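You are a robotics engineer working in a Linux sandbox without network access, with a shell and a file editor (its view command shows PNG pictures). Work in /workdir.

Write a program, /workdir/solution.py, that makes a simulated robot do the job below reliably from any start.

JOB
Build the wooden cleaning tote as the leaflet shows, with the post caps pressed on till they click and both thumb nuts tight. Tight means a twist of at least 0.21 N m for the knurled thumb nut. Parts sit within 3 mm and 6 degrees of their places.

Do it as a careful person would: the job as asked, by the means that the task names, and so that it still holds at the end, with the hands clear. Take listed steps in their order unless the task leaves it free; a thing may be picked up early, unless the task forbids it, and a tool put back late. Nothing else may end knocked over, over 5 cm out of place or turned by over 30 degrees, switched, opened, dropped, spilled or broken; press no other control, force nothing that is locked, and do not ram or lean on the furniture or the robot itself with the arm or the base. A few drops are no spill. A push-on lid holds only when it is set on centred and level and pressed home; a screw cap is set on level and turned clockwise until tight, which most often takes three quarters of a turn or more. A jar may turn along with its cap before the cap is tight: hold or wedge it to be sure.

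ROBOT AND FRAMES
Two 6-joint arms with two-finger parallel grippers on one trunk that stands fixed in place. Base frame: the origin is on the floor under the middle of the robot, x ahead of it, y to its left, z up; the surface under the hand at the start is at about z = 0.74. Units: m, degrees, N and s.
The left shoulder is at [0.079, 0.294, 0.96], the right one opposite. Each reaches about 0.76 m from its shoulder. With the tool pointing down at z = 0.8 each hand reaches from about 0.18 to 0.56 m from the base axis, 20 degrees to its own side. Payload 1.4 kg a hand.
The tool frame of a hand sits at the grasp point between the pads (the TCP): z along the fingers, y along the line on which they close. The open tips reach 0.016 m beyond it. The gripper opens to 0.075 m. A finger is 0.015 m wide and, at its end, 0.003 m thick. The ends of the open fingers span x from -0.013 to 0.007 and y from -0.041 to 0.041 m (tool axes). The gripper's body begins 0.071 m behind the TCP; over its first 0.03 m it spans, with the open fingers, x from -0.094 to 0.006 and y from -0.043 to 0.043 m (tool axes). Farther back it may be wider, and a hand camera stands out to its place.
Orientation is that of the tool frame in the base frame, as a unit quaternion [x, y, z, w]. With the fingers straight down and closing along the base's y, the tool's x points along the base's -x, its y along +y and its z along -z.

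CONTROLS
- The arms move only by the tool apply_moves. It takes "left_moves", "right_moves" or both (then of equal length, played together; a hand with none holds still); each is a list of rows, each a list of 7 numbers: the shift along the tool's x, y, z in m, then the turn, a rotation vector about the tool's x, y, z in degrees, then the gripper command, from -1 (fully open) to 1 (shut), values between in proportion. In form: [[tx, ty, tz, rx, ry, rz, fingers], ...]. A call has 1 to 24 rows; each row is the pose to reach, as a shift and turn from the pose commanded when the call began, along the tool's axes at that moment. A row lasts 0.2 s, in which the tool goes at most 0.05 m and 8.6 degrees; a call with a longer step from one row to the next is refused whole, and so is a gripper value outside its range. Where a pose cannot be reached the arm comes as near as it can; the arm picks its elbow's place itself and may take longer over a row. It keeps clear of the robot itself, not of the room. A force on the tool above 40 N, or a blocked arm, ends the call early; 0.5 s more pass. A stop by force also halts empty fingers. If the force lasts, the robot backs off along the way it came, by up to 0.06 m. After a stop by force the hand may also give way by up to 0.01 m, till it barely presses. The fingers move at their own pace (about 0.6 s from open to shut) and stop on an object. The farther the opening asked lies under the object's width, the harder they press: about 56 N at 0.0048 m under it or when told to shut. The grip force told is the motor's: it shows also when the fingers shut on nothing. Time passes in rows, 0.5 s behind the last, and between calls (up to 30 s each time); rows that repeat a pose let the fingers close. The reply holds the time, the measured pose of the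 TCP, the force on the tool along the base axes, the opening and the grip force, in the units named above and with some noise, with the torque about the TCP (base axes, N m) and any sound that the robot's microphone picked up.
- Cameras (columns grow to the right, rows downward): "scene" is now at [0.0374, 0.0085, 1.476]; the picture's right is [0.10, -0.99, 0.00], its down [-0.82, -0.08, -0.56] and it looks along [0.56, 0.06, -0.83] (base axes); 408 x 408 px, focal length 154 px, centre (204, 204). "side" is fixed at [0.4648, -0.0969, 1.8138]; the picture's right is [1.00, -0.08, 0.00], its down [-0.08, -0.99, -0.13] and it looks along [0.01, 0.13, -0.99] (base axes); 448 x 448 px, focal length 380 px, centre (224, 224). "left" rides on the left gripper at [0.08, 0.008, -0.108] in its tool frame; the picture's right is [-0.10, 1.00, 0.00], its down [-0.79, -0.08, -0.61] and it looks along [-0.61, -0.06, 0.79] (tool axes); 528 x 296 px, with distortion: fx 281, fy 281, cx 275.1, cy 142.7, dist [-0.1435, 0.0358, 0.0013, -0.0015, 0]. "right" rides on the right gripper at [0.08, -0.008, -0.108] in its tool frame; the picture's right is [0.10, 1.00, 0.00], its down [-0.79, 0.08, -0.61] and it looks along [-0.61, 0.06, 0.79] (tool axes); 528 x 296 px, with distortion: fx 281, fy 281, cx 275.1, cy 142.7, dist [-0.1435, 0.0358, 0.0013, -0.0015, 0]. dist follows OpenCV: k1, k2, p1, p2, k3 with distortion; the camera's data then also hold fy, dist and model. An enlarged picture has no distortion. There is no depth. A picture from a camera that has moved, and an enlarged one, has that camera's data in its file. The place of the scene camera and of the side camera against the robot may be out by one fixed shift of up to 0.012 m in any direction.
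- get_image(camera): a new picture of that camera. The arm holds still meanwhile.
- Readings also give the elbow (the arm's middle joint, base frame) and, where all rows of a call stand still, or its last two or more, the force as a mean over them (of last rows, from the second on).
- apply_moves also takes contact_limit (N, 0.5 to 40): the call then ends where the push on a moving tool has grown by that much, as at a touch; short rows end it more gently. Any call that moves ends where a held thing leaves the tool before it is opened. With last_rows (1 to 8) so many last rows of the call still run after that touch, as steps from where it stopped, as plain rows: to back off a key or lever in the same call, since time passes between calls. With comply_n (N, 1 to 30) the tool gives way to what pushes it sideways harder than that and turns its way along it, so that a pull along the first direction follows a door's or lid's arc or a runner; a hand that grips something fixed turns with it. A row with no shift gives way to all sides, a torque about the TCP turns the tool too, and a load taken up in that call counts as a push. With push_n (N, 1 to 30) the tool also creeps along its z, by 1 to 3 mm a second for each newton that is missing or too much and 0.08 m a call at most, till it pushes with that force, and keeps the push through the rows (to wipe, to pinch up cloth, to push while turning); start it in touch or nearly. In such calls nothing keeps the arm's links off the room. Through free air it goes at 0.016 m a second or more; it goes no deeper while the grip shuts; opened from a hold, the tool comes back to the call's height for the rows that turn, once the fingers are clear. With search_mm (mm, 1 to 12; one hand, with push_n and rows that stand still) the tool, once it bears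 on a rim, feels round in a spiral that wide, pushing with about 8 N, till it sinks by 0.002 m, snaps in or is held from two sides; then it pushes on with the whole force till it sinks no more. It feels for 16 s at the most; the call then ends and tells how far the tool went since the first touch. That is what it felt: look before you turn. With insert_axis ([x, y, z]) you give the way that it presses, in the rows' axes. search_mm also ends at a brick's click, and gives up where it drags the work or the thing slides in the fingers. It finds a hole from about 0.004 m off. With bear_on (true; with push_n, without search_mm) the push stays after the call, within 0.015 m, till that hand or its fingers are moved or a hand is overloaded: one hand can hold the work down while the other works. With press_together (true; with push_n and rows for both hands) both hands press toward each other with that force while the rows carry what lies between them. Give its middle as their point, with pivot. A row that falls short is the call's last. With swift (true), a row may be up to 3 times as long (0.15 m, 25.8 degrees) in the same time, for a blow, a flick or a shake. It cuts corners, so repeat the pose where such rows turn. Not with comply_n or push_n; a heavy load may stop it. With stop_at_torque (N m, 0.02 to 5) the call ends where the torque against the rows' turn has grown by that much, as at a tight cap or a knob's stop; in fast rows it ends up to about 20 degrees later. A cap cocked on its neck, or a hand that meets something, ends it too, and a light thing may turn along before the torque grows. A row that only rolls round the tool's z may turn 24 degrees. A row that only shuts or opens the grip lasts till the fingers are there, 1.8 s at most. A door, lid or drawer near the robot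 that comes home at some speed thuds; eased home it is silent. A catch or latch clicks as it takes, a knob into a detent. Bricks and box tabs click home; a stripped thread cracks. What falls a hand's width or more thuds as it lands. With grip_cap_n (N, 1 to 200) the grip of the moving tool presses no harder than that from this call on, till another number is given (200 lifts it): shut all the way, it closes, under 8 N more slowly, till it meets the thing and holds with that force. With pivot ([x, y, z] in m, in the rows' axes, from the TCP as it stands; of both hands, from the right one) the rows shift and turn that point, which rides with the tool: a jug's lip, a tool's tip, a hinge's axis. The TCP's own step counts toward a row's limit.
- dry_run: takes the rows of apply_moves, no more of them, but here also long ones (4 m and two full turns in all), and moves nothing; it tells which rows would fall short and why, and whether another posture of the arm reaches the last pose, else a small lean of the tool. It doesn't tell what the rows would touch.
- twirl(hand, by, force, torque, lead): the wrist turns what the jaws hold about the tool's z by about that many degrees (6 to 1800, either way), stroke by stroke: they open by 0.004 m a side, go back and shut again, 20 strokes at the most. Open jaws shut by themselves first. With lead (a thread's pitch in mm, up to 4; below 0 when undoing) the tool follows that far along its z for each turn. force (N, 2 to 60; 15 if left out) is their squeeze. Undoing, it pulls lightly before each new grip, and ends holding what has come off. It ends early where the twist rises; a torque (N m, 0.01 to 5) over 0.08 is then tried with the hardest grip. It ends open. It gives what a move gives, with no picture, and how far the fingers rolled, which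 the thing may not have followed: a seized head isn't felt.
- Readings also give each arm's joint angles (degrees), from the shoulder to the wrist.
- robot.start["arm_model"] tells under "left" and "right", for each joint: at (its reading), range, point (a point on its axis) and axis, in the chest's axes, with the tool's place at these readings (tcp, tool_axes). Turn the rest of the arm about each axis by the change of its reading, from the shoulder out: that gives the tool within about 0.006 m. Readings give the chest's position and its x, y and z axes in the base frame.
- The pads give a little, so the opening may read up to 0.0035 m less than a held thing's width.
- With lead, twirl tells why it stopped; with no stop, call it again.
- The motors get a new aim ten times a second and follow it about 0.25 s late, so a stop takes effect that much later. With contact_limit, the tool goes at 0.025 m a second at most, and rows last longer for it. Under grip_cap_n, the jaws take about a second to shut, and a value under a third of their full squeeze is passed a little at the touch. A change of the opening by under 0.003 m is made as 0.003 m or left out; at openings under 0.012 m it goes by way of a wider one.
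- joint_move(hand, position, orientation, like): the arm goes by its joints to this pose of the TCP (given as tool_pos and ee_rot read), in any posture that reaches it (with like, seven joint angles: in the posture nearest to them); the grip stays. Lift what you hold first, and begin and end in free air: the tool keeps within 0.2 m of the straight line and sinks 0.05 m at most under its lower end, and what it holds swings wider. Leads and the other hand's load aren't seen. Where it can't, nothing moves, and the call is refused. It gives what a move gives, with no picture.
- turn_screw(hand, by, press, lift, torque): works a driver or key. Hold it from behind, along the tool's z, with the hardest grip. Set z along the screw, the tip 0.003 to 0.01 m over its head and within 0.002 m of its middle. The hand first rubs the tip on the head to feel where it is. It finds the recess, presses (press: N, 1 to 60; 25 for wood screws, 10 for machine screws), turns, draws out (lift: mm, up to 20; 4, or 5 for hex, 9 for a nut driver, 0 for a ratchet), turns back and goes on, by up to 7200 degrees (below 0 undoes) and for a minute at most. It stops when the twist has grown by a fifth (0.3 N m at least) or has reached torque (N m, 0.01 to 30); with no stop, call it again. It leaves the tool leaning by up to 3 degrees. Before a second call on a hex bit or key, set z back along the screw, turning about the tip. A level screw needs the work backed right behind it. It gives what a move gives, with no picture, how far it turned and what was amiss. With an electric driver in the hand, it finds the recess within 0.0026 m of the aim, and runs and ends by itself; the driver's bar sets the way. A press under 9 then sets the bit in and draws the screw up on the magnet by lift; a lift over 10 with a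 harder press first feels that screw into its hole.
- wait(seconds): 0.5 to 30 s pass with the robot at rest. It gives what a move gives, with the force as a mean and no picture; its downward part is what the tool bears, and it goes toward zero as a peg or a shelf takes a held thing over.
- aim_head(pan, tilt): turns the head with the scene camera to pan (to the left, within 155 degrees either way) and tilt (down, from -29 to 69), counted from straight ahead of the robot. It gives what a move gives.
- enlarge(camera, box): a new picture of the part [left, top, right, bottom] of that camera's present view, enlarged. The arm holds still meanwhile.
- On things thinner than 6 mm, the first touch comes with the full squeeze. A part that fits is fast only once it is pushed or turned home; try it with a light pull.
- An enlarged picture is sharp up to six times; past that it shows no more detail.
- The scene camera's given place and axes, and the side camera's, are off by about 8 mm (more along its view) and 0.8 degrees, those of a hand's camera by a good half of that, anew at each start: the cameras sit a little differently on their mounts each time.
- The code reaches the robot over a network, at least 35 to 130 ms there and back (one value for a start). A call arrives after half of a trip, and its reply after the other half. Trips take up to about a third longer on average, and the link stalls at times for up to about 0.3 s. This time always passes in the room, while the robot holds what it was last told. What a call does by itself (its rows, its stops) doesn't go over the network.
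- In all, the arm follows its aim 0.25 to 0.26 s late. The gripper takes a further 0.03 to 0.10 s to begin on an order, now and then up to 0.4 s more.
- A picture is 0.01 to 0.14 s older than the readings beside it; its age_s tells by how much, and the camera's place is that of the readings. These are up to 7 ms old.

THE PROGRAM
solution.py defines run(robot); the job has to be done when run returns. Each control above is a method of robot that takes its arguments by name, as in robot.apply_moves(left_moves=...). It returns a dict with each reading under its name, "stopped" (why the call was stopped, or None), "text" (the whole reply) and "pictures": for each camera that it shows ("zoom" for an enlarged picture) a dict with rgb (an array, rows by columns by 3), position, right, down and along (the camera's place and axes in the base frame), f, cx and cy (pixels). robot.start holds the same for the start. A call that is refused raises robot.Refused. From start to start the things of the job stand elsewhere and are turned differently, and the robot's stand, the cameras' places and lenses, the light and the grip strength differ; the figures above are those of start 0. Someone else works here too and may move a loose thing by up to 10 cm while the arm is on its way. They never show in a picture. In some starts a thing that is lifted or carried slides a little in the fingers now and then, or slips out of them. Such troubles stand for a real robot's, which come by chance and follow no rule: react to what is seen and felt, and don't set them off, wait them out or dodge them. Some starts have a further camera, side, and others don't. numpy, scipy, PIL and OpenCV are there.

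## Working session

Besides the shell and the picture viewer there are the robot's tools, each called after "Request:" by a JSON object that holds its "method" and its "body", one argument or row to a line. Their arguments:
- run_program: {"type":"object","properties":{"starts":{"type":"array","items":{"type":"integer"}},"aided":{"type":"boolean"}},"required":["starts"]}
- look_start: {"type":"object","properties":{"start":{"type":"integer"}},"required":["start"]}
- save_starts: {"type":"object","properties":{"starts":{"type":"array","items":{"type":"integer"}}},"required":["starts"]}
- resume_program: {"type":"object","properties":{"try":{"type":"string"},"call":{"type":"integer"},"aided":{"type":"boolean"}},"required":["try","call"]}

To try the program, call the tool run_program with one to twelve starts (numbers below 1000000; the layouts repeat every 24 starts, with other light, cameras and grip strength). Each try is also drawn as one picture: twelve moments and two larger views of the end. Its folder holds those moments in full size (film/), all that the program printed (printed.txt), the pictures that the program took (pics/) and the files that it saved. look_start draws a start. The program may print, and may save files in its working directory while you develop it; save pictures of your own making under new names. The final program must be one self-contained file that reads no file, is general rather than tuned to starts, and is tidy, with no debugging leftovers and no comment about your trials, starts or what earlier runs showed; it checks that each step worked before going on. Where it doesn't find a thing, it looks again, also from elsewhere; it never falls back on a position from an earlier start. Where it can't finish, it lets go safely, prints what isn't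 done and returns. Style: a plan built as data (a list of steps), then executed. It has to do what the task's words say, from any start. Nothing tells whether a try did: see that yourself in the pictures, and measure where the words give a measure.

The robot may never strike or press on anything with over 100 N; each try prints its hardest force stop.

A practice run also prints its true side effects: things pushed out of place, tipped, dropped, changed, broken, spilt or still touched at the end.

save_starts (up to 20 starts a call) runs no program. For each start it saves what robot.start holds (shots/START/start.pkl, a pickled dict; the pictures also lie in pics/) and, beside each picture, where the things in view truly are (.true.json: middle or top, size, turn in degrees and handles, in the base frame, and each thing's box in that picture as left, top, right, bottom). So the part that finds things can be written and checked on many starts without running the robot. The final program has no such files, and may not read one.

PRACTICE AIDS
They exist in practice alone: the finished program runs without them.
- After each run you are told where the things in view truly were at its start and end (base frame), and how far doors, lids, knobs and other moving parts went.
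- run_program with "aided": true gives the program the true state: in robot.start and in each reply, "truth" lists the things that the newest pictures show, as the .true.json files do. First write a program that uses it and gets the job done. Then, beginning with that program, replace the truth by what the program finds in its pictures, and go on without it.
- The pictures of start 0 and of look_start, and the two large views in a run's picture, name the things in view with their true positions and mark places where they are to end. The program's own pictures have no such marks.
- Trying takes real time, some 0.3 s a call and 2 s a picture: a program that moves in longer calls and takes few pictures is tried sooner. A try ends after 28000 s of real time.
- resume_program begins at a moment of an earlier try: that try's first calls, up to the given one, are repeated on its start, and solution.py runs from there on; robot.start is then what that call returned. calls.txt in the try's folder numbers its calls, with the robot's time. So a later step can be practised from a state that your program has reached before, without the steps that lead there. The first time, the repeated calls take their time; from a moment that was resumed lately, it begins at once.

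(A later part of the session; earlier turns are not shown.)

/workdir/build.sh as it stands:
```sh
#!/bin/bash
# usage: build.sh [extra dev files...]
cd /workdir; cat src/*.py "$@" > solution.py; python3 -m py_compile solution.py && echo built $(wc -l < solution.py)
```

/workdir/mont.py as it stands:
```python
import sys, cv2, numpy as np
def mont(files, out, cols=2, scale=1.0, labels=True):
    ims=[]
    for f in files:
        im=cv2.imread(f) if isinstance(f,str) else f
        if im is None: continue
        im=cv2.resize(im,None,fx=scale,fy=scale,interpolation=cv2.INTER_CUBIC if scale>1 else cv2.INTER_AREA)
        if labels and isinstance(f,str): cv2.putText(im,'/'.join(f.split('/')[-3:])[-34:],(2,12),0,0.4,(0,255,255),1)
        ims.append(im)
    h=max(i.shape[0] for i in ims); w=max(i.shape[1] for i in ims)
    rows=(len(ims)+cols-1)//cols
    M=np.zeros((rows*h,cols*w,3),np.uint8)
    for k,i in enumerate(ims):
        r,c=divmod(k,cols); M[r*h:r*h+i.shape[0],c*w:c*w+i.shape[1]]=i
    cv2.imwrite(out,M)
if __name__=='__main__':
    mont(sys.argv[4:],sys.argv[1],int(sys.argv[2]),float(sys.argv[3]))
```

Request:
{"method": "run_program", "body": {
  "starts": [200,201,202,203,204,205,206,207,208,209,210,211],
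  "aided": false
}}

```text
start 200: the program ran to its end; ended at 1674 s after 1079 calls; force stops 0; side effects: none; picture: runs/034_start200/film.png
truly, at the start (base frame, m): tote base middle [0.554, 0.162, 0.834], turned -21.0 degrees; grooved post middle [0.354, -0.047, 0.78], turned 14.0 degrees; grooved post middle [0.464, -0.19, 0.78], turned 19.0 degrees; grooved post middle [0.506, -0.345, 0.78], turned -76.0 degrees; grooved post middle [0.284, -0.413, 0.78], turned 30.0 degrees; tote panel middle [0.31, 0.356, 0.783], turned -78.0 degrees; tote panel middle [0.376, 0.37, 0.783], turned -78.0 degrees; tote panel middle [0.41, 0.377, 0.783], turned -78.0 degrees; tote panel middle [0.51, 0.397, 0.783], turned -78.0 degrees; tote panel middle [0.343, 0.363, 0.783], turned -78.0 degrees; tote panel middle [0.476, 0.39, 0.783], turned -78.0 degrees; tote panel middle [0.443, 0.383, 0.783], turned -78.0 degrees; handle bar middle [0.298, 0.099, 0.747], turned -9.0 degrees; post cap middle [0.267, -0.187, 0.751], turned -145.0 degrees; post cap middle [0.349, -0.388, 0.751], turned -43.0 degrees; post cap middle [0.41, -0.287, 0.751], turned 61.0 degrees
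truly, at the end (base frame, m): tote base middle [0.414, 0.134, 0.834], turned 68.0 degrees; grooved post middle [0.404, 0.257, 0.79], turned -21.0 degrees; grooved post middle [0.506, 0.216, 0.79], turned 68.0 degrees; grooved post middle [0.322, 0.053, 0.79], turned -25.0 degrees; grooved post middle [0.424, 0.011, 0.79], turned 69.0 degrees; tote panel middle [0.383, 0.206, 0.792], turned 68.0 degrees; tote panel middle [0.485, 0.164, 0.792], turned 68.0 degrees; tote panel middle [0.444, 0.063, 0.792], turned -112.0 degrees; tote panel middle [0.343, 0.104, 0.792], turned 68.0 degrees; tote panel middle [0.373, 0.031, 0.792], turned -22.0 degrees; tote panel middle [0.456, 0.237, 0.792], turned -22.0 degrees; tote panel middle [0.414, 0.135, 0.792], turned 158.0 degrees; handle bar middle [0.413, 0.135, 0.912], turned -112.0 degrees; post cap middle [0.404, 0.257, 0.841], turned -107.0 degrees; post cap middle [0.321, 0.053, 0.841], turned 85.0 degrees; post cap middle [0.506, 0.216, 0.841], turned -141.0 degrees
The thumb nut 1 bears 0.44 N m.
The thumb nut 2 bears 0.43 N m.
The tote is built.

start 201: the program ran to its end; ended at 1644 s after 1038 calls; force stops 0; side effects: none; picture: runs/034_start201/film.png
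truly, at the start (base frame, m): tote base middle [0.396, 0.187, 0.834], turned 3.0 degrees; grooved post middle [0.213, -0.213, 0.78], turned 172.0 degrees; grooved post middle [0.184, 0.056, 0.78], turned 6.0 degrees; grooved post middle [0.242, -0.026, 0.78], turned -144.0 degrees; grooved post middle [0.438, 0.071, 0.78], turned 2.0 degrees; tote panel middle [0.188, 0.426, 0.783], turned -89.0 degrees; tote panel middle [0.256, 0.427, 0.783], turned -89.0 degrees; tote panel middle [0.29, 0.427, 0.783], turned -89.0 degrees; tote panel middle [0.392, 0.428, 0.783], turned -89.0 degrees; tote panel middle [0.222, 0.426, 0.783], turned -89.0 degrees; tote panel middle [0.358, 0.428, 0.783], turned -89.0 degrees; tote panel middle [0.324, 0.427, 0.783], turned -89.0 degrees; handle bar middle [0.244, 0.314, 0.747], turned 88.0 degrees; post cap middle [0.359, 0.017, 0.751], turned 119.0 degrees; post cap middle [0.363, -0.096, 0.751], turned -28.0 degrees; post cap middle [0.366, -0.203, 0.751], turned -124.0 degrees
truly, at the end (base frame, m): tote base middle [0.396, 0.184, 0.834], turned 3.0 degrees; grooved post middle [0.284, 0.234, 0.79], turned 92.0 degrees; grooved post middle [0.289, 0.124, 0.79], turned -87.0 degrees; grooved post middle [0.509, 0.134, 0.79], turned -88.0 degrees; grooved post middle [0.504, 0.244, 0.79], turned -177.0 degrees; tote panel middle [0.345, 0.126, 0.792], turned -177.0 degrees; tote panel middle [0.454, 0.131, 0.792], turned -178.0 degrees; tote panel middle [0.339, 0.236, 0.792], turned -177.0 degrees; tote panel middle [0.449, 0.241, 0.792], turned -178.0 degrees; tote panel middle [0.287, 0.179, 0.792], turned 93.0 degrees; tote panel middle [0.507, 0.189, 0.792], turned -87.0 degrees; tote panel middle [0.397, 0.185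, 0.792], turned 93.0 degrees; handle bar middle [0.397, 0.184, 0.912], turned -177.0 degrees; post cap middle [0.504, 0.245, 0.841], turned 34.0 degrees; post cap middle [0.509, 0.135, 0.841], turned -161.0 degrees; post cap middle [0.289, 0.124, 0.841], turned 1.0 degrees
put in the white side panel 2: something holds the hand back
press on the post cap 4: something has been moved
The thumb nut 1 bears 0.44 N m.
The thumb nut 2 bears 0.46 N m.
The tote is built.

start 202: the program ran to its end; ended at 1969 s after 1258 calls; force stops 0; side effects: none; picture: runs/034_start202/film.png
truly, at the start (base frame, m): tote base middle [0.51, 0.13, 0.834], turned -90.0 degrees; grooved post middle [0.67, 0.092, 0.78], turned -129.0 degrees; grooved post middle [0.346, 0.119, 0.78], turned -39.0 degrees; grooved post middle [0.3, -0.107, 0.78], turned -21.0 degrees; grooved post middle [0.645, 0.199, 0.78], turned 5.0 degrees; tote panel middle [0.46, 0.418, 0.783], turned -117.0 degrees; tote panel middle [0.52, 0.386, 0.783], turned -117.0 degrees; tote panel middle [0.551, 0.371, 0.783], turned -117.0 degrees; tote panel middle [0.641, 0.324, 0.783], turned -117.0 degrees; tote panel middle [0.49, 0.402, 0.783], turned -117.0 degrees; tote panel middle [0.611, 0.339, 0.783], turned -117.0 degrees; tote panel middle [0.581, 0.355, 0.783], turned -117.0 degrees; handle bar middle [0.339, 0.24, 0.747], turned -18.0 degrees; post cap middle [0.501, -0.232, 0.751], turned 113.0 degrees; post cap middle [0.388, -0.126, 0.751], turned 178.0 degrees; post cap middle [0.502, -0.373, 0.751], turned -38.0 degrees
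truly, at the end (base frame, m): tote base middle [0.425, 0.123, 0.834], turned -117.0 degrees; grooved post middle [0.426, 0.246, 0.79], turned 154.0 degrees; grooved post middle [0.425, 0.0, 0.79], turned -26.0 degrees; grooved post middle [0.327, 0.049, 0.79], turned -27.0 degrees; grooved post middle [0.524, 0.197, 0.79], turned -27.0 degrees; tote panel middle [0.352, 0.098, 0.792], turned 63.0 degrees; tote panel middle [0.499, 0.147, 0.792], turned -117.0 degrees; tote panel middle [0.45, 0.05, 0.792], turned 64.0 degrees; tote panel middle [0.401, 0.197, 0.792], turned -117.0 degrees; tote panel middle [0.376, 0.024, 0.792], turned 153.0 degrees; tote panel middle [0.475, 0.221, 0.792], turned 153.0 degrees; tote panel middle [0.425, 0.124, 0.792], turned 153.0 degrees; handle bar middle [0.426, 0.123, 0.912], turned -116.0 degrees; post cap middle [0.524, 0.197, 0.841], turned -34.0 degrees; post cap middle [0.425, 0.0, 0.841], turned -30.0 degrees; post cap middle [0.426, 0.246, 0.841], turned -50.0 degrees
set the base within reach: the base sticks
put in the white side panel 2: something holds the hand back
put in the white side panel 2: the arm is at the end of its reach
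screw on the thumb nut 1: the nut does not run down its stud
The thumb nut 1 bears 0.45 N m.
The thumb nut 2 bears 0.44 N m.
The tote is built.

start 203: the program ran to its end; ended at 1794 s after 1111 calls; force stops 0; side effects: none; picture: runs/034_start203/film.png
truly, at the start (base frame, m): tote base middle [0.468, 0.039, 0.834], turned 170.0 degrees; grooved post middle [0.196, -0.378, 0.752], turned 178.0 degrees; grooved post middle [0.201, -0.342, 0.78], turned -117.0 degrees; grooved post middle [0.269, 0.033, 0.78], turned 69.0 degrees; grooved post middle [0.471, -0.253, 0.78], turned 172.0 degrees; tote panel middle [0.33, 0.284, 0.783], turned -105.0 degrees; tote panel middle [0.395, 0.267, 0.783], turned -105.0 degrees; tote panel middle [0.428, 0.258, 0.783], turned -105.0 degrees; tote panel middle [0.527, 0.232, 0.783], turned -105.0 degrees; tote panel middle [0.363, 0.275, 0.783], turned -105.0 degrees; tote panel middle [0.494, 0.241, 0.783], turned -105.0 degrees; tote panel middle [0.461, 0.249, 0.783], turned -105.0 degrees; handle bar middle [0.217, -0.08, 0.747], turned 63.0 degrees; post cap middle [0.463, -0.2, 0.751], turned 115.0 degrees; post cap middle [0.217, -0.162, 0.751], turned -163.0 degrees; post cap middle [0.438, -0.389, 0.751], turned -97.0 degrees
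truly, at the end (base frame, m): tote base middle [0.341, 0.039, 0.834], turned -89.0 degrees; grooved post middle [0.397, -0.071, 0.79], turned -88.0 degrees; grooved post middle [0.287, -0.072, 0.79], turned -89.0 degrees; grooved post middle [0.285, 0.149, 0.79], turned 90.0 degrees; grooved post middle [0.394, 0.149, 0.79], turned 92.0 degrees; tote panel middle [0.396, -0.015, 0.792], turned -90.0 degrees; tote panel middle [0.395, 0.095, 0.792], turned 91.0 degrees; tote panel middle [0.285, 0.094, 0.792], turned 90.0 degrees; tote panel middle [0.286, -0.017, 0.792], turned 91.0 degrees; tote panel middle [0.339, 0.149, 0.792], turned 0.0 degrees; tote panel middle [0.342, -0.072, 0.792], turned 1.0 degrees; tote panel middle [0.341, 0.039, 0.792], turned -179.0 degrees; handle bar middle [0.341, 0.039, 0.912], turned 91.0 degrees; post cap middle [0.284, 0.148, 0.841], turned 175.0 degrees; post cap middle [0.397, -0.07, 0.841], turned 20.0 degrees; post cap middle [0.287, -0.072, 0.841], turned 159.0 degrees
set the base within reach: the base sticks
The thumb nut 1 bears 0.49 N m.
The thumb nut 2 bears 0.43 N m.
The tote is built.

start 204: the program ran to its end; ended at 1736 s after 1118 calls; force stops 0; side effects: none; picture: runs/034_start204/film.png
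truly, at the start (base frame, m): tote base middle [0.64, 0.066, 0.834], turned -178.0 degrees; grooved post middle [0.421, 0.057, 0.78], turned -137.0 degrees; grooved post middle [0.371, -0.123, 0.78], turned 112.0 degrees; grooved post middle [0.447, -0.238, 0.78], turned 111.0 degrees; grooved post middle [0.288, -0.123, 0.78], turned 74.0 degrees; tote panel middle [0.364, 0.32, 0.783], turned -84.0 degrees; tote panel middle [0.432, 0.327, 0.783], turned -84.0 degrees; tote panel middle [0.466, 0.33, 0.783], turned -84.0 degrees; tote panel middle [0.567, 0.34, 0.783], turned -84.0 degrees; tote panel middle [0.398, 0.324, 0.783], turned -84.0 degrees; tote panel middle [0.533, 0.337, 0.783], turned -84.0 degrees; tote panel middle [0.5, 0.334, 0.783], turned -84.0 degrees; handle bar middle [0.407, 0.154, 0.747], turned 99.0 degrees; post cap middle [0.451, -0.055, 0.751], turned -151.0 degrees; post cap middle [0.533, -0.203, 0.751], turned -92.0 degrees; post cap middle [0.287, -0.284, 0.751], turned -13.0 degrees
truly, at the end (base frame, m): tote base middle [0.423, 0.185, 0.834], turned 175.0 degrees; grooved post middle [0.538, 0.23, 0.79], turned -5.0 degrees; grooved post middle [0.528, 0.121, 0.79], turned 85.0 degrees; grooved post middle [0.309, 0.14, 0.79], turned 176.0 degrees; grooved post middle [0.319, 0.25, 0.79], turned -5.0 degrees; tote panel middle [0.473, 0.125, 0.792], turned -5.0 degrees; tote panel middle [0.364, 0.136, 0.792], turned -5.0 degrees; tote panel middle [0.374, 0.244, 0.792], turned -5.0 degrees; tote panel middle [0.483, 0.235, 0.792], turned 175.0 degrees; tote panel middle [0.314, 0.195, 0.792], turned 85.0 degrees; tote panel middle [0.534, 0.176, 0.792], turned -95.0 degrees; tote panel middle [0.423, 0.185, 0.792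], turned 84.0 degrees; handle bar middle [0.423, 0.185, 0.912], turned -6.0 degrees; post cap middle [0.538, 0.23, 0.841], turned 173.0 degrees; post cap middle [0.309, 0.141, 0.841], turned -37.0 degrees; post cap middle [0.528, 0.12, 0.841], turned 162.0 degrees
The thumb nut 1 bears 0.46 N m.
The thumb nut 2 bears 0.48 N m.
The tote is built.

start 205: the program ran to its end; ended at 1754 s after 1079 calls; force stops 0; side effects: none; picture: runs/034_start205/film.png
truly, at the start (base frame, m): tote base middle [0.324, 0.115, 0.834], turned -92.0 degrees; grooved post middle [0.295, -0.147, 0.78], turned 55.0 degrees; grooved post middle [0.341, -0.268, 0.78], turned 140.0 degrees; grooved post middle [0.207, -0.225, 0.78], turned -89.0 degrees; grooved post middle [0.414, -0.36, 0.78], turned -147.0 degrees; tote panel middle [0.28, 0.428, 0.783], turned -93.0 degrees; tote panel middle [0.348, 0.425, 0.783], turned -93.0 degrees; tote panel middle [0.382, 0.423, 0.783], turned -93.0 degrees; tote panel middle [0.484, 0.418, 0.783], turned -93.0 degrees; tote panel middle [0.314, 0.427, 0.783], turned -93.0 degrees; tote panel middle [0.45, 0.42, 0.783], turned -93.0 degrees; tote panel middle [0.416, 0.422, 0.783], turned -93.0 degrees; handle bar middle [0.238, 0.324, 0.747], turned 94.0 degrees; post cap middle [0.195, -0.042, 0.751], turned 46.0 degrees; post cap middle [0.353, -0.077, 0.751], turned -117.0 degrees; post cap middle [0.295, -0.09, 0.751], turned -148.0 degrees
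truly, at the end (base frame, m): tote base middle [0.398, 0.153, 0.834], turned -93.0 degrees; grooved post middle [0.349, 0.266, 0.79], turned -4.0 degrees; grooved post middle [0.458, 0.26, 0.79], turned 177.0 degrees; grooved post middle [0.447, 0.041, 0.79], turned -3.0 degrees; grooved post middle [0.338, 0.046, 0.79], turned -92.0 degrees; tote panel middle [0.34, 0.1, 0.792], turned 87.0 degrees; tote panel middle [0.45, 0.096, 0.792], turned 87.0 degrees; tote panel middle [0.346, 0.211, 0.792], turned -93.0 degrees; tote panel middle [0.456, 0.206, 0.792], turned -92.0 degrees; tote panel middle [0.392, 0.043, 0.792], turned 178.0 degrees; tote panel middle [0.403, 0.263, 0.792], turned 177.0 degrees; tote panel middle [0.398, 0.154, 0.792], turned 177.0 degrees; handle bar middle [0.397, 0.153, 0.912], turned 87.0 degrees; post cap middle [0.448, 0.041, 0.841], turned 44.0 degrees; post cap middle [0.459, 0.261, 0.841], turned -60.0 degrees; post cap middle [0.349, 0.266, 0.841], turned 104.0 degrees
press on the post cap 1: something has been moved
The thumb nut 1 bears 0.45 N m.
The thumb nut 2 bears 0.49 N m.
The tote is built.

start 206: the program ran to its end; ended at 1863 s after 1178 calls; force stops 0; side effects: none; picture: runs/034_start206/film.png
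truly, at the start (base frame, m): tote base middle [0.485, 0.099, 0.834], turned -93.0 degrees; grooved post middle [0.418, -0.233, 0.78], turned -162.0 degrees; grooved post middle [0.408, -0.083, 0.78], turned 146.0 degrees; grooved post middle [0.419, -0.144, 0.78], turned -102.0 degrees; grooved post middle [0.493, -0.23, 0.78], turned -80.0 degrees; tote panel middle [0.388, 0.337, 0.783], turned -75.0 degrees; tote panel middle [0.454, 0.355, 0.783], turned -75.0 degrees; tote panel middle [0.487, 0.363, 0.783], turned -75.0 degrees; tote panel middle [0.585, 0.39, 0.783], turned -75.0 degrees; tote panel middle [0.421, 0.346, 0.783], turned -75.0 degrees; tote panel middle [0.552, 0.381, 0.783], turned -75.0 degrees; tote panel middle [0.52, 0.372, 0.783], turned -75.0 degrees; handle bar middle [0.289, 0.025, 0.747], turned 140.0 degrees; post cap middle [0.545, -0.127, 0.751], turned -96.0 degrees; post cap middle [0.486, -0.071, 0.751], turned 68.0 degrees; post cap middle [0.257, -0.093, 0.751], turned 4.0 degrees
truly, at the end (base frame, m): tote base middle [0.352, 0.104, 0.834], turned -95.0 degrees; grooved post middle [0.416, 0.209, 0.79], turned -95.0 degrees; grooved post middle [0.398, -0.01, 0.79], turned 177.0 degrees; grooved post middle [0.288, -0.001, 0.79], turned -5.0 degrees; grooved post middle [0.307, 0.217, 0.79], turned -95.0 degrees; tote panel middle [0.402, 0.044, 0.792], turned -95.0 degrees; tote panel middle [0.412, 0.155, 0.792], turned 85.0 degrees; tote panel middle [0.302, 0.163, 0.792], turned 85.0 degrees; tote panel middle [0.293, 0.054, 0.792], turned 85.0 degrees; tote panel middle [0.342, -0.006, 0.792], turned -5.0 degrees; tote panel middle [0.362, 0.213, 0.792], turned -4.0 degrees; tote panel middle [0.352, 0.104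, 0.792], turned 175.0 degrees; handle bar middle [0.351, 0.104, 0.912], turned -95.0 degrees; post cap middle [0.416, 0.209, 0.841], turned 125.0 degrees; post cap middle [0.398, -0.01, 0.841], turned -102.0 degrees; post cap middle [0.288, -0.001, 0.841], turned 119.0 degrees
The thumb nut 1 bears 0.43 N m.
screw on the thumb nut 2: the arm was stopped in row 7 (right hand): the held thing left the tool; the commanded pose is now the measured one
The thumb nut 2 bears 0.44 N m.
The tote is built.

start 207: the program ran to its end; ended at 1557 s after 1044 calls; force stops 0; side effects: none; picture: runs/034_start207/film.png
truly, at the start (base frame, m): tote base middle [0.479, 0.062, 0.834], turned -157.0 degrees; grooved post middle [0.464, -0.316, 0.78], turned -54.0 degrees; grooved post middle [0.466, -0.091, 0.78], turned -89.0 degrees; grooved post middle [0.298, -0.272, 0.78], turned 93.0 degrees; grooved post middle [0.37, -0.121, 0.78], turned 16.0 degrees; tote panel middle [0.216, 0.309, 0.783], turned -108.0 degrees; tote panel middle [0.281, 0.288, 0.783], turned -108.0 degrees; tote panel middle [0.313, 0.277, 0.783], turned -108.0 degrees; tote panel middle [0.411, 0.246, 0.783], turned -108.0 degrees; tote panel middle [0.249, 0.298, 0.783], turned -108.0 degrees; tote panel middle [0.378, 0.256, 0.783], turned -108.0 degrees; tote panel middle [0.346, 0.267, 0.783], turned -108.0 degrees; handle bar middle [0.267, 0.047, 0.747], turned 1.0 degrees; post cap middle [0.411, -0.216, 0.751], turned -99.0 degrees; post cap middle [0.503, -0.379, 0.751], turned -143.0 degrees; post cap middle [0.209, -0.202, 0.751], turned -124.0 degrees
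truly, at the end (base frame, m): tote base middle [0.38, 0.106, 0.834], turned -175.0 degrees; grooved post middle [0.276, 0.042, 0.79], turned 5.0 degrees; grooved post middle [0.266, 0.151, 0.79], turned 5.0 degrees; grooved post middle [0.495, 0.06, 0.79], turned 95.0 degrees; grooved post middle [0.485, 0.17, 0.79], turned 5.0 degrees; tote panel middle [0.43, 0.165, 0.792], turned -175.0 degrees; tote panel middle [0.321, 0.156, 0.792], turned -175.0 degrees; tote panel middle [0.44, 0.055, 0.792], turned -175.0 degrees; tote panel middle [0.331, 0.046, 0.792], turned 5.0 degrees; tote panel middle [0.272, 0.097, 0.792], turned 95.0 degrees; tote panel middle [0.49, 0.115, 0.792], turned 95.0 degrees; tote panel middle [0.38, 0.106, 0.792], turned 95.0 degrees; handle bar middle [0.38, 0.106, 0.912], turned 5.0 degrees; post cap middle [0.495, 0.061, 0.841], turned -35.0 degrees; post cap middle [0.266, 0.151, 0.841], turned -93.0 degrees; post cap middle [0.276, 0.042, 0.841], turned -165.0 degrees
screw on the thumb nut 1: the arm was stopped in row 7 (left hand): the held thing left the tool; the commanded pose is now the measured one
The thumb nut 1 bears 0.46 N m.
The thumb nut 2 bears 0.45 N m.
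The tote is built.

start 208: the program ran to its end; ended at 1918 s after 1179 calls; force stops 0; side effects: none; picture: runs/034_start208/film.png
truly, at the start (base frame, m): tote base middle [0.499, 0.042, 0.834], turned -92.0 degrees; grooved post middle [0.316, -0.246, 0.78], turned 115.0 degrees; grooved post middle [0.645, 0.118, 0.78], turned 12.0 degrees; grooved post middle [0.37, -0.226, 0.78], turned -76.0 degrees; grooved post middle [0.432, -0.271, 0.78], turned -100.0 degrees; tote panel middle [0.448, 0.286, 0.783], turned -98.0 degrees; tote panel middle [0.515, 0.276, 0.783], turned -98.0 degrees; tote panel middle [0.549, 0.271, 0.783], turned -98.0 degrees; tote panel middle [0.65, 0.256, 0.783], turned -98.0 degrees; tote panel middle [0.482, 0.281, 0.783], turned -98.0 degrees; tote panel middle [0.616, 0.261, 0.783], turned -98.0 degrees; tote panel middle [0.583, 0.266, 0.783], turned -98.0 degrees; handle bar middle [0.317, 0.184, 0.747], turned 4.0 degrees; post cap middle [0.46, -0.345, 0.751], turned 85.0 degrees; post cap middle [0.526, -0.252, 0.751], turned -170.0 degrees; post cap middle [0.56, -0.324, 0.751], turned -47.0 degrees
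truly, at the end (base frame, m): tote base middle [0.359, 0.059, 0.834], turned -93.0 degrees; grooved post middle [0.298, -0.048, 0.79], turned 87.0 degrees; grooved post middle [0.31, 0.172, 0.79], turned 87.0 degrees; grooved post middle [0.408, -0.053, 0.79], turned -3.0 degrees; grooved post middle [0.42, 0.166, 0.79], turned -3.0 degrees; tote panel middle [0.41, 0.001, 0.792], turned 87.0 degrees; tote panel middle [0.301, 0.007, 0.792], turned -93.0 degrees; tote panel middle [0.416, 0.111, 0.792], turned 87.0 degrees; tote panel middle [0.307, 0.117, 0.792], turned 87.0 degrees; tote panel middle [0.353, -0.05, 0.792], turned 177.0 degrees; tote panel middle [0.365, 0.169, 0.792], turned -3.0 degrees; tote panel middle [0.359, 0.059, 0.792], turned 177.0 degrees; handle bar middle [0.36, 0.059, 0.912], turned 86.0 degrees; post cap middle [0.31, 0.172, 0.841], turned 7.0 degrees; post cap middle [0.298, -0.048, 0.841], turned 111.0 degrees; post cap middle [0.42, 0.166, 0.841], turned -126.0 degrees
set the base within reach: something has been moved
press on the post cap 4: the cap did not stay where it was set down
The thumb nut 1 bears 0.44 N m.
The thumb nut 2 bears 0.43 N m.
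The tote is built.

start 209: the program ran to its end; ended at 2017 s after 1216 calls; force stops 0; side effects: none; picture: runs/034_start209/film.png
truly, at the start (base frame, m): tote base middle [0.472, 0.1, 0.834], turned 87.0 degrees; grooved post middle [0.631, 0.08, 0.78], turned -101.0 degrees; grooved post middle [0.439, -0.283, 0.78], turned -54.0 degrees; grooved post middle [0.478, -0.11, 0.78], turned -6.0 degrees; grooved post middle [0.354, -0.408, 0.78], turned 105.0 degrees; tote panel middle [0.37, 0.3, 0.783], turned -73.0 degrees; tote panel middle [0.435, 0.32, 0.783], turned -73.0 degrees; tote panel middle [0.468, 0.33, 0.783], turned -73.0 degrees; tote panel middle [0.565, 0.36, 0.783], turned -73.0 degrees; tote panel middle [0.403, 0.31, 0.783], turned -73.0 degrees; tote panel middle [0.533, 0.35, 0.783], turned -73.0 degrees; tote panel middle [0.5, 0.34, 0.783], turned -73.0 degrees; handle bar middle [0.312, 0.071, 0.747], turned 42.0 degrees; post cap middle [0.353, -0.314, 0.751], turned 160.0 degrees; post cap middle [0.449, -0.182, 0.751], turned -17.0 degrees; post cap middle [0.378, -0.139, 0.751], turned 120.0 degrees
truly, at the end (base frame, m): tote base middle [0.339, 0.062, 0.834], turned 87.0 degrees; grooved post middle [0.389, -0.05, 0.79], turned -91.0 degrees; grooved post middle [0.289, 0.174, 0.79], turned -93.0 degrees; grooved post middle [0.399, 0.169, 0.79], turned -1.0 degrees; grooved post middle [0.279, -0.046, 0.79], turned 177.0 degrees; tote panel middle [0.392, 0.005, 0.792], turned -93.0 degrees; tote panel middle [0.396, 0.115, 0.792], turned -93.0 degrees; tote panel middle [0.287, 0.119, 0.792], turned -93.0 degrees; tote panel middle [0.282, 0.009, 0.792], turned 87.0 degrees; tote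 panel middle [0.344, 0.171, 0.792], turned -3.0 degrees; tote panel middle [0.334, -0.048, 0.792], turned -2.0 degrees; tote panel middle [0.339, 0.062, 0.792], turned -2.0 degrees; handle bar middle [0.339, 0.062, 0.912], turned 88.0 degrees; post cap middle [0.279, -0.045, 0.841], turned -97.0 degrees; post cap middle [0.399, 0.169, 0.841], turned -156.0 degrees; post cap middle [0.289, 0.174, 0.841], turned 58.0 degrees
The thumb nut 1 bears 0.45 N m.
The thumb nut 2 bears 0.44 N m.
The tote is built.

start 210: the program ran to its end; ended at 1707 s after 1060 calls; force stops 0; side effects: none; picture: runs/034_start210/film.png
truly, at the start (base frame, m): tote base middle [0.518, 0.178, 0.834], turned -94.0 degrees; grooved post middle [0.552, -0.239, 0.78], turned 16.0 degrees; grooved post middle [0.348, -0.054, 0.78], turned 134.0 degrees; grooved post middle [0.551, -0.33, 0.78], turned -112.0 degrees; grooved post middle [0.451, -0.076, 0.78], turned -144.0 degrees; tote panel middle [0.429, 0.406, 0.783], turned -90.0 degrees; tote panel middle [0.497, 0.407, 0.783], turned -90.0 degrees; tote panel middle [0.531, 0.407, 0.783], turned -90.0 degrees; tote panel middle [0.633, 0.408, 0.783], turned -90.0 degrees; tote panel middle [0.463, 0.406, 0.783], turned -90.0 degrees; tote panel middle [0.599, 0.407, 0.783], turned -90.0 degrees; tote panel middle [0.565, 0.407, 0.783], turned -90.0 degrees; handle bar middle [0.339, 0.266, 0.747], turned 25.0 degrees; post cap middle [0.599, -0.172, 0.751], turned 10.0 degrees; post cap middle [0.311, -0.214, 0.751], turned 176.0 degrees; post cap middle [0.509, -0.06, 0.751], turned -50.0 degrees
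truly, at the end (base frame, m): tote base middle [0.362, 0.162, 0.834], turned -94.0 degrees; grooved post middle [0.424, 0.268, 0.79], turned -94.0 degrees; grooved post middle [0.409, 0.049, 0.79], turned 86.0 degrees; grooved post middle [0.315, 0.276, 0.79], turned -94.0 degrees; grooved post middle [0.3, 0.057, 0.79], turned 86.0 degrees; tote panel middle [0.421, 0.213, 0.792], turned -94.0 degrees; tote panel middle [0.413, 0.103, 0.792], turned 86.0 degrees; tote panel middle [0.311, 0.221, 0.792], turned -94.0 degrees; tote panel middle [0.304, 0.111, 0.792], turned -94.0 degrees; tote panel middle [0.354, 0.053, 0.792], turned 176.0 degrees; tote panel middle [0.37, 0.272, 0.792], turned 176.0 degrees; tote panel middle [0.362, 0.162, 0.792], turned 176.0 degrees; handle bar middle [0.363, 0.162, 0.912], turned 86.0 degrees; post cap middle [0.424, 0.268, 0.841], turned -128.0 degrees; post cap middle [0.299, 0.056, 0.841], turned -39.0 degrees; post cap middle [0.409, 0.048, 0.841], turned 21.0 degrees
press on the post cap 4: something has been moved
The thumb nut 1 bears 0.44 N m.
The thumb nut 2 bears 0.48 N m.
The tote is built.

start 211: the program ran to its end; ended at 1856 s after 1189 calls; force stops 0; side effects: none; picture: runs/034_start211/film.png
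truly, at the start (base frame, m): tote base middle [0.663, 0.061, 0.834], turned -177.0 degrees; grooved post middle [0.5, -0.272, 0.78], turned -10.0 degrees; grooved post middle [0.353, -0.127, 0.78], turned 73.0 degrees; grooved post middle [0.485, -0.223, 0.78], turned 163.0 degrees; grooved post middle [0.402, -0.386, 0.78], turned 75.0 degrees; tote panel middle [0.406, 0.273, 0.783], turned -79.0 degrees; tote panel middle [0.472, 0.286, 0.783], turned -79.0 degrees; tote panel middle [0.506, 0.293, 0.783], turned -79.0 degrees; tote panel middle [0.606, 0.313, 0.783], turned -79.0 degrees; tote panel middle [0.439, 0.28, 0.783], turned -79.0 degrees; tote panel middle [0.572, 0.306, 0.783], turned -79.0 degrees; tote panel middle [0.539, 0.3, 0.783], turned -79.0 degrees; handle bar middle [0.41, 0.082, 0.747], turned -170.0 degrees; post cap middle [0.333, -0.398, 0.751], turned 117.0 degrees; post cap middle [0.446, -0.501, 0.751], turned 134.0 degrees; post cap middle [0.367, -0.058, 0.751], turned 21.0 degrees
truly, at the end (base frame, m): tote base middle [0.369, 0.056, 0.834], turned 85.0 degrees; grooved post middle [0.432, 0.161, 0.79], turned 86.0 degrees; grooved post middle [0.414, -0.058, 0.79], turned 176.0 degrees; grooved post middle [0.305, -0.049, 0.79], turned 85.0 degrees; grooved post middle [0.323, 0.169, 0.79], turned 85.0 degrees; tote panel middle [0.419, -0.003, 0.792], turned -95.0 degrees; tote panel middle [0.309, 0.006, 0.792], turned -95.0 degrees; tote panel middle [0.428, 0.106, 0.792], turned 85.0 degrees; tote panel middle [0.318, 0.115, 0.792], turned -95.0 degrees; tote panel middle [0.36, -0.054, 0.792], turned -5.0 degrees; tote panel middle [0.378, 0.165, 0.792], turned -4.0 degrees; tote panel middle [0.369, 0.056,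 0.792], turned -5.0 degrees; handle bar middle [0.368, 0.055, 0.912], turned -95.0 degrees; post cap middle [0.305, -0.05, 0.841], turned -141.0 degrees; post cap middle [0.323, 0.17, 0.841], turned -142.0 degrees; post cap middle [0.414, -0.058, 0.841], turned 76.0 degrees
set the base within reach: the base has to be gripped anew
The thumb nut 1 bears 0.44 N m.
The thumb nut 2 bears 0.44 N m.
The tote is built.
```

```bash
cd /workdir && cat tmp/ends.py; python3 tmp/ends.py 034; cat tmp/rehA.txt tmp/rehB.txt; ls runs/034_start200 runs/034_start200/film
```

```text
import sys,glob,cv2
sys.path.insert(0,'/workdir')
from mont import mont
ims=[]
for d in sorted(glob.glob('/workdir/runs/%s_start*'%sys.argv[1])):
    im=cv2.imread(sorted(glob.glob(d+'/film/11_*.png'))[0]); h,w=im.shape[:2]
    c=im[int(.36*h):int(.62*h),int(.27*w):int(.59*w)]
    c=cv2.resize(c,(400,325),interpolation=cv2.INTER_CUBIC); cv2.putText(c,d.split('_')[-1],(3,15),0,.5,(0,255,255),1); ims.append(c)
mont(ims,'/workdir/tmp/m.png',4,1.0,False)
0 OK   t 1012 cpu 42 maxcost 2.5 putdowns 7 hauls ['b'] strokes ['31', '23']
1 OK   t 1052 cpu 51 maxcost 1.6 putdowns 6 hauls ['r', 'b', 'r'] strokes ['24', '31']
2 OK   t 862 cpu 26 maxcost 2.6 putdowns 4 hauls ['b'] strokes ['22', '30']
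3 OK   t 960 cpu 26 maxcost 1.9 putdowns 5 hauls ['r', 'b', 'r'] strokes ['22', '31']
4 OK   t 949 cpu 34 maxcost 3.9 putdowns 6 hauls ['r', 'b', 'r'] strokes ['24', '31']
5 OK   t 923 cpu 40 maxcost 2.2 putdowns 4 hauls ['b'] strokes ['24', '31']
6 OK   t 915 cpu 53 maxcost 2.0 putdowns 5 hauls ['b', 'b'] strokes ['21', '31']
         seize nut left [213. 186.] room 4 q [-46.  15. 147.  17.  -0.  44.] !! awkward 
7 OK   t 1101 cpu 69 maxcost 2.2 putdowns 9 hauls ['r', 'b', 'b', 'r'] strokes ['31', '22']
8 OK   t 994 cpu 36 maxcost 1.6 putdowns 7 hauls ['b'] strokes ['21', '31']
10 OK   t 974 cpu 36 maxcost 4.6 putdowns 6 hauls ['r', 'b', 'r'] strokes ['31', '20']
11 OK   t 1103 cpu 82 maxcost 5.4 putdowns 11 hauls ['b', 'b'] strokes ['31', '19']
12 OK   t 1006 cpu 33 maxcost 1.6 putdowns 6 hauls ['r', 'b', 'r'] strokes ['31', '31']
13 OK   t 972 cpu 73 maxcost 1.8 putdowns 7 hauls ['b', 'b', 'b'] strokes ['24', '31']
14 OK   t 1094 cpu 72 maxcost 1.6 putdowns 8 hauls ['r', 'b', 'b', 'r'] strokes ['25', '31']
15 OK   t 993 cpu 54 maxcost 3.1 putdowns 7 hauls ['r', 'b'] strokes ['31', '24']
16 OK   t 1039 cpu 42 maxcost 3.1 putdowns 7 hauls ['r', 'b', 'r'] strokes ['27', '31']
runs/034_start200:
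calls.txt
film
film.png
pics
printed.txt
solution.py

runs/034_start200/film:
00_0s.png
01_74s.png
02_138s.png
03_194s.png
04_274s.png
05_380s.png
06_588s.png
07_812s.png
08_1010s.png
09_1180s.png
10_1461s.png
11_1674s.png
```

View /workdir/tmp/m.png

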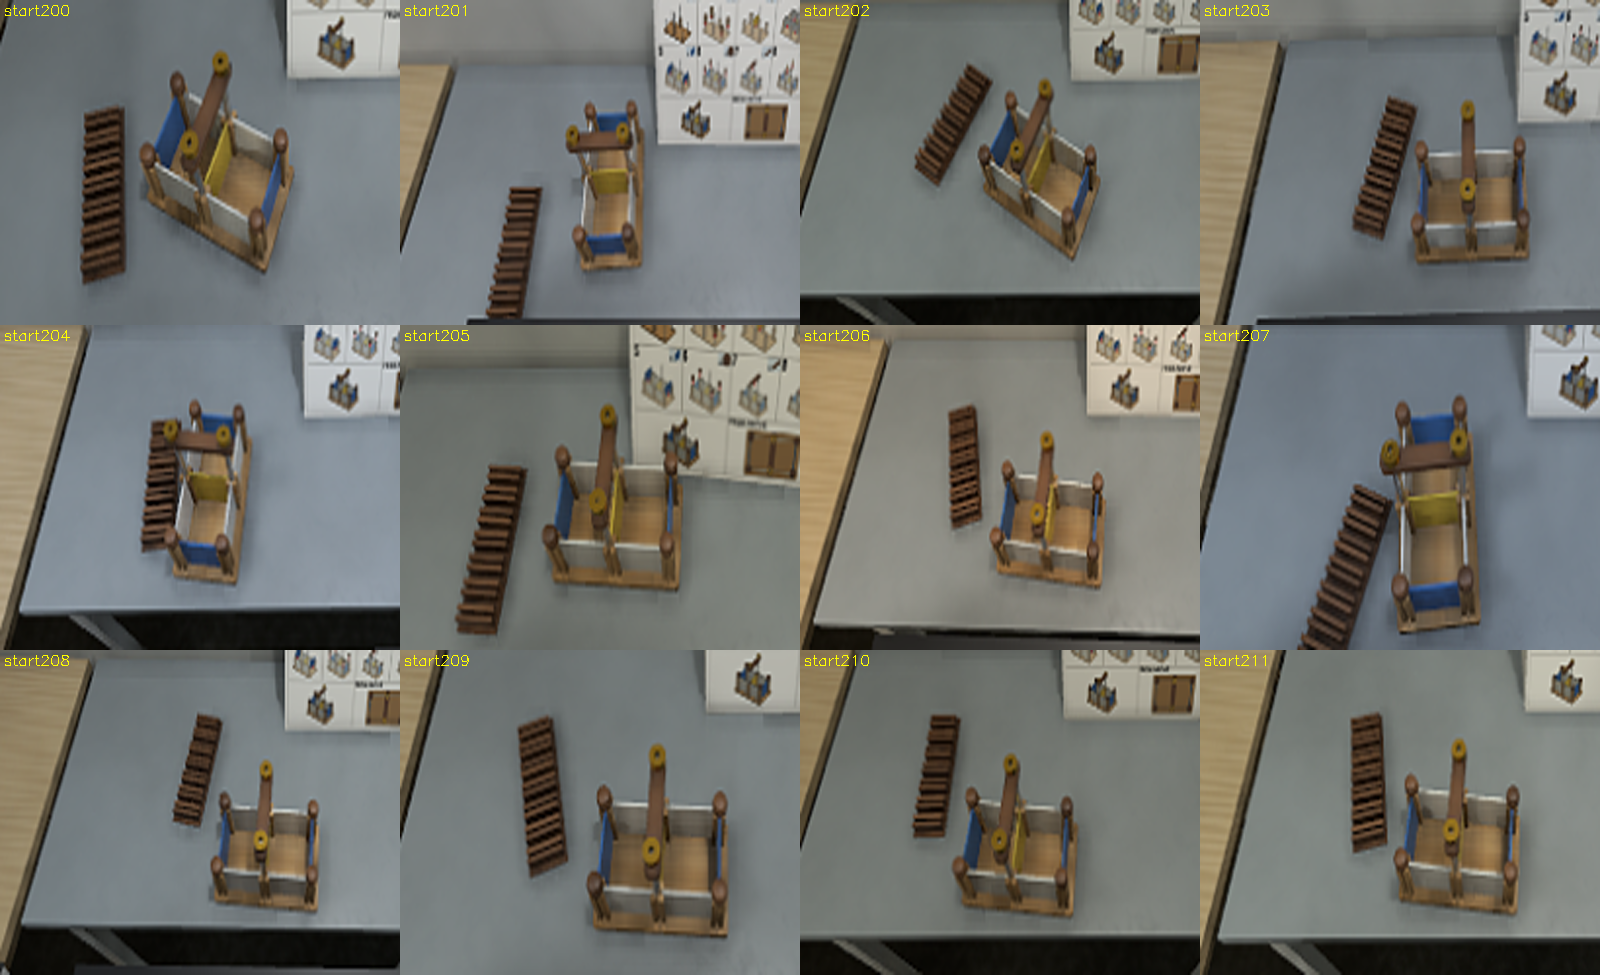

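```bash
cd /workdir && head -5 runs/034_start202/calls.txt | cut -c1-300; wc -l runs/034_start202/calls.txt; ls runs/034_start202/pics | head -8; ls runs/034_start202/pics | wc -l; grep -n -i "aim_head\|scene" runs/034_start202/calls.txt | cut -c1-120 | awk 'NR%8==2'; echo; grep -n -i "scene" runs/034_start201/calls.txt | cut -c1-120 | awk 'NR%8==1'
```

```text
1 3.6 s apply_moves
2 9.1 s apply_moves
3 11.1 s apply_moves
4 12.3 s aim_head
5 12.4 s enlarge
1258 runs/034_start202/calls.txt
000_left.json
000_left.png
000_right.json
000_right.png
000_scene.json
000_scene.png
000_side.json
000_side.png
624
```

View /workdir/runs/034_start202/film.png

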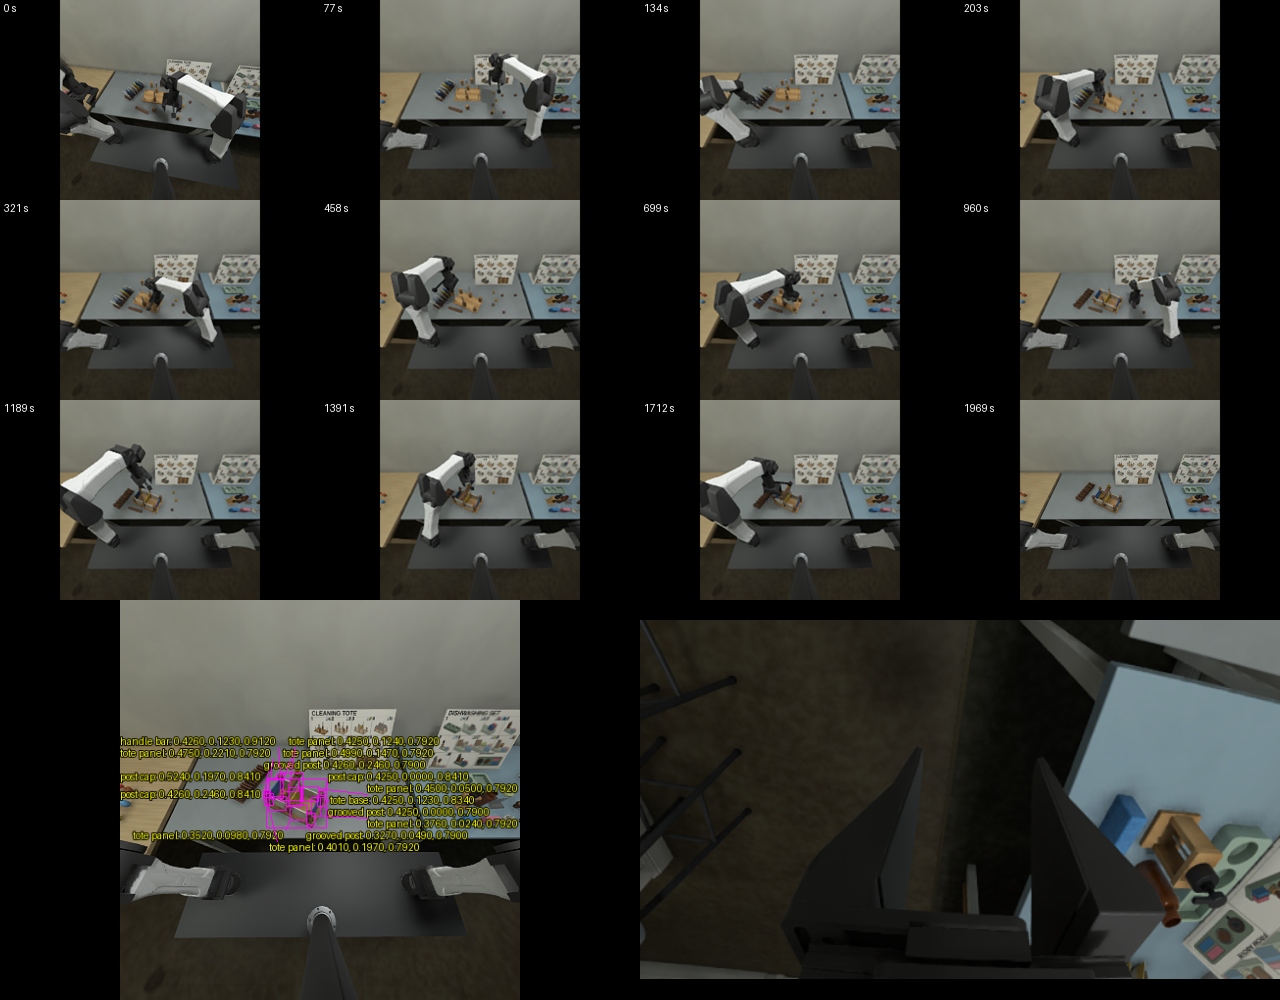

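```bash
cd /workdir && sed -n 120,200p tmp/hooks.py; cat sm.sh sh.sh; ./build.sh tmp/hooks.py; du -sh runs; df -h /workdir | tail -1
```

```text
    log('STEP', step.name, 'real %.0f cpu %.0f' % (time.time() - DEV['t0'], time.process_time()))
    return _attempt(job, step, n)
_run = run
def run(robot):
    DEV['out'] = open('out.txt', 'w', buffering=1)
    log(os.getcwd())
    if DEV['plan']: PLAN[:] = DEV['plan']
    try: _run(Spy(robot))
    except Exception: log('CRASH', traceback.format_exc()); builtins.print('CRASH')
    seated_truth(); log('END real %.0f cpu %.0f' % (time.time() - DEV['t0'], time.process_time()))
#!/bin/bash
# summary of a run: sm.sh NNN
for d in /workdir/runs/$1_start*; do echo "== ${d##*/} $(grep END $d/out.txt | tail -1)"; grep "PRINT\|CRASH\|left the tool\|heard: [^s]" $d/out.txt | grep -v "REPLY.*torque grew" | cut -c1-130 | sed 's/  */ /g' | awk '{k=$0; sub(/^[^]]*\]/,"",k); print}' | head -${2:-14}; done
#!/bin/bash
# sh.sh RUN START pattern before after [nth]
f=/workdir/runs/$1_start$2/out.txt; n=$(grep -n "$3" $f | sed -n "${6:-1}p" | cut -d: -f1); sed -n "$((n-$4>0?n-$4:1)),$((n+$5))p" $f | sed 's/  */ /g; s/ M \[.*//; s/ tilt 0$//; s/\[ /[/g; s/ ([0-9.]*)$//' | cut -c1-150
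built 2803
11G	runs
/dev/vda        252G   12G   70G  15% /
```

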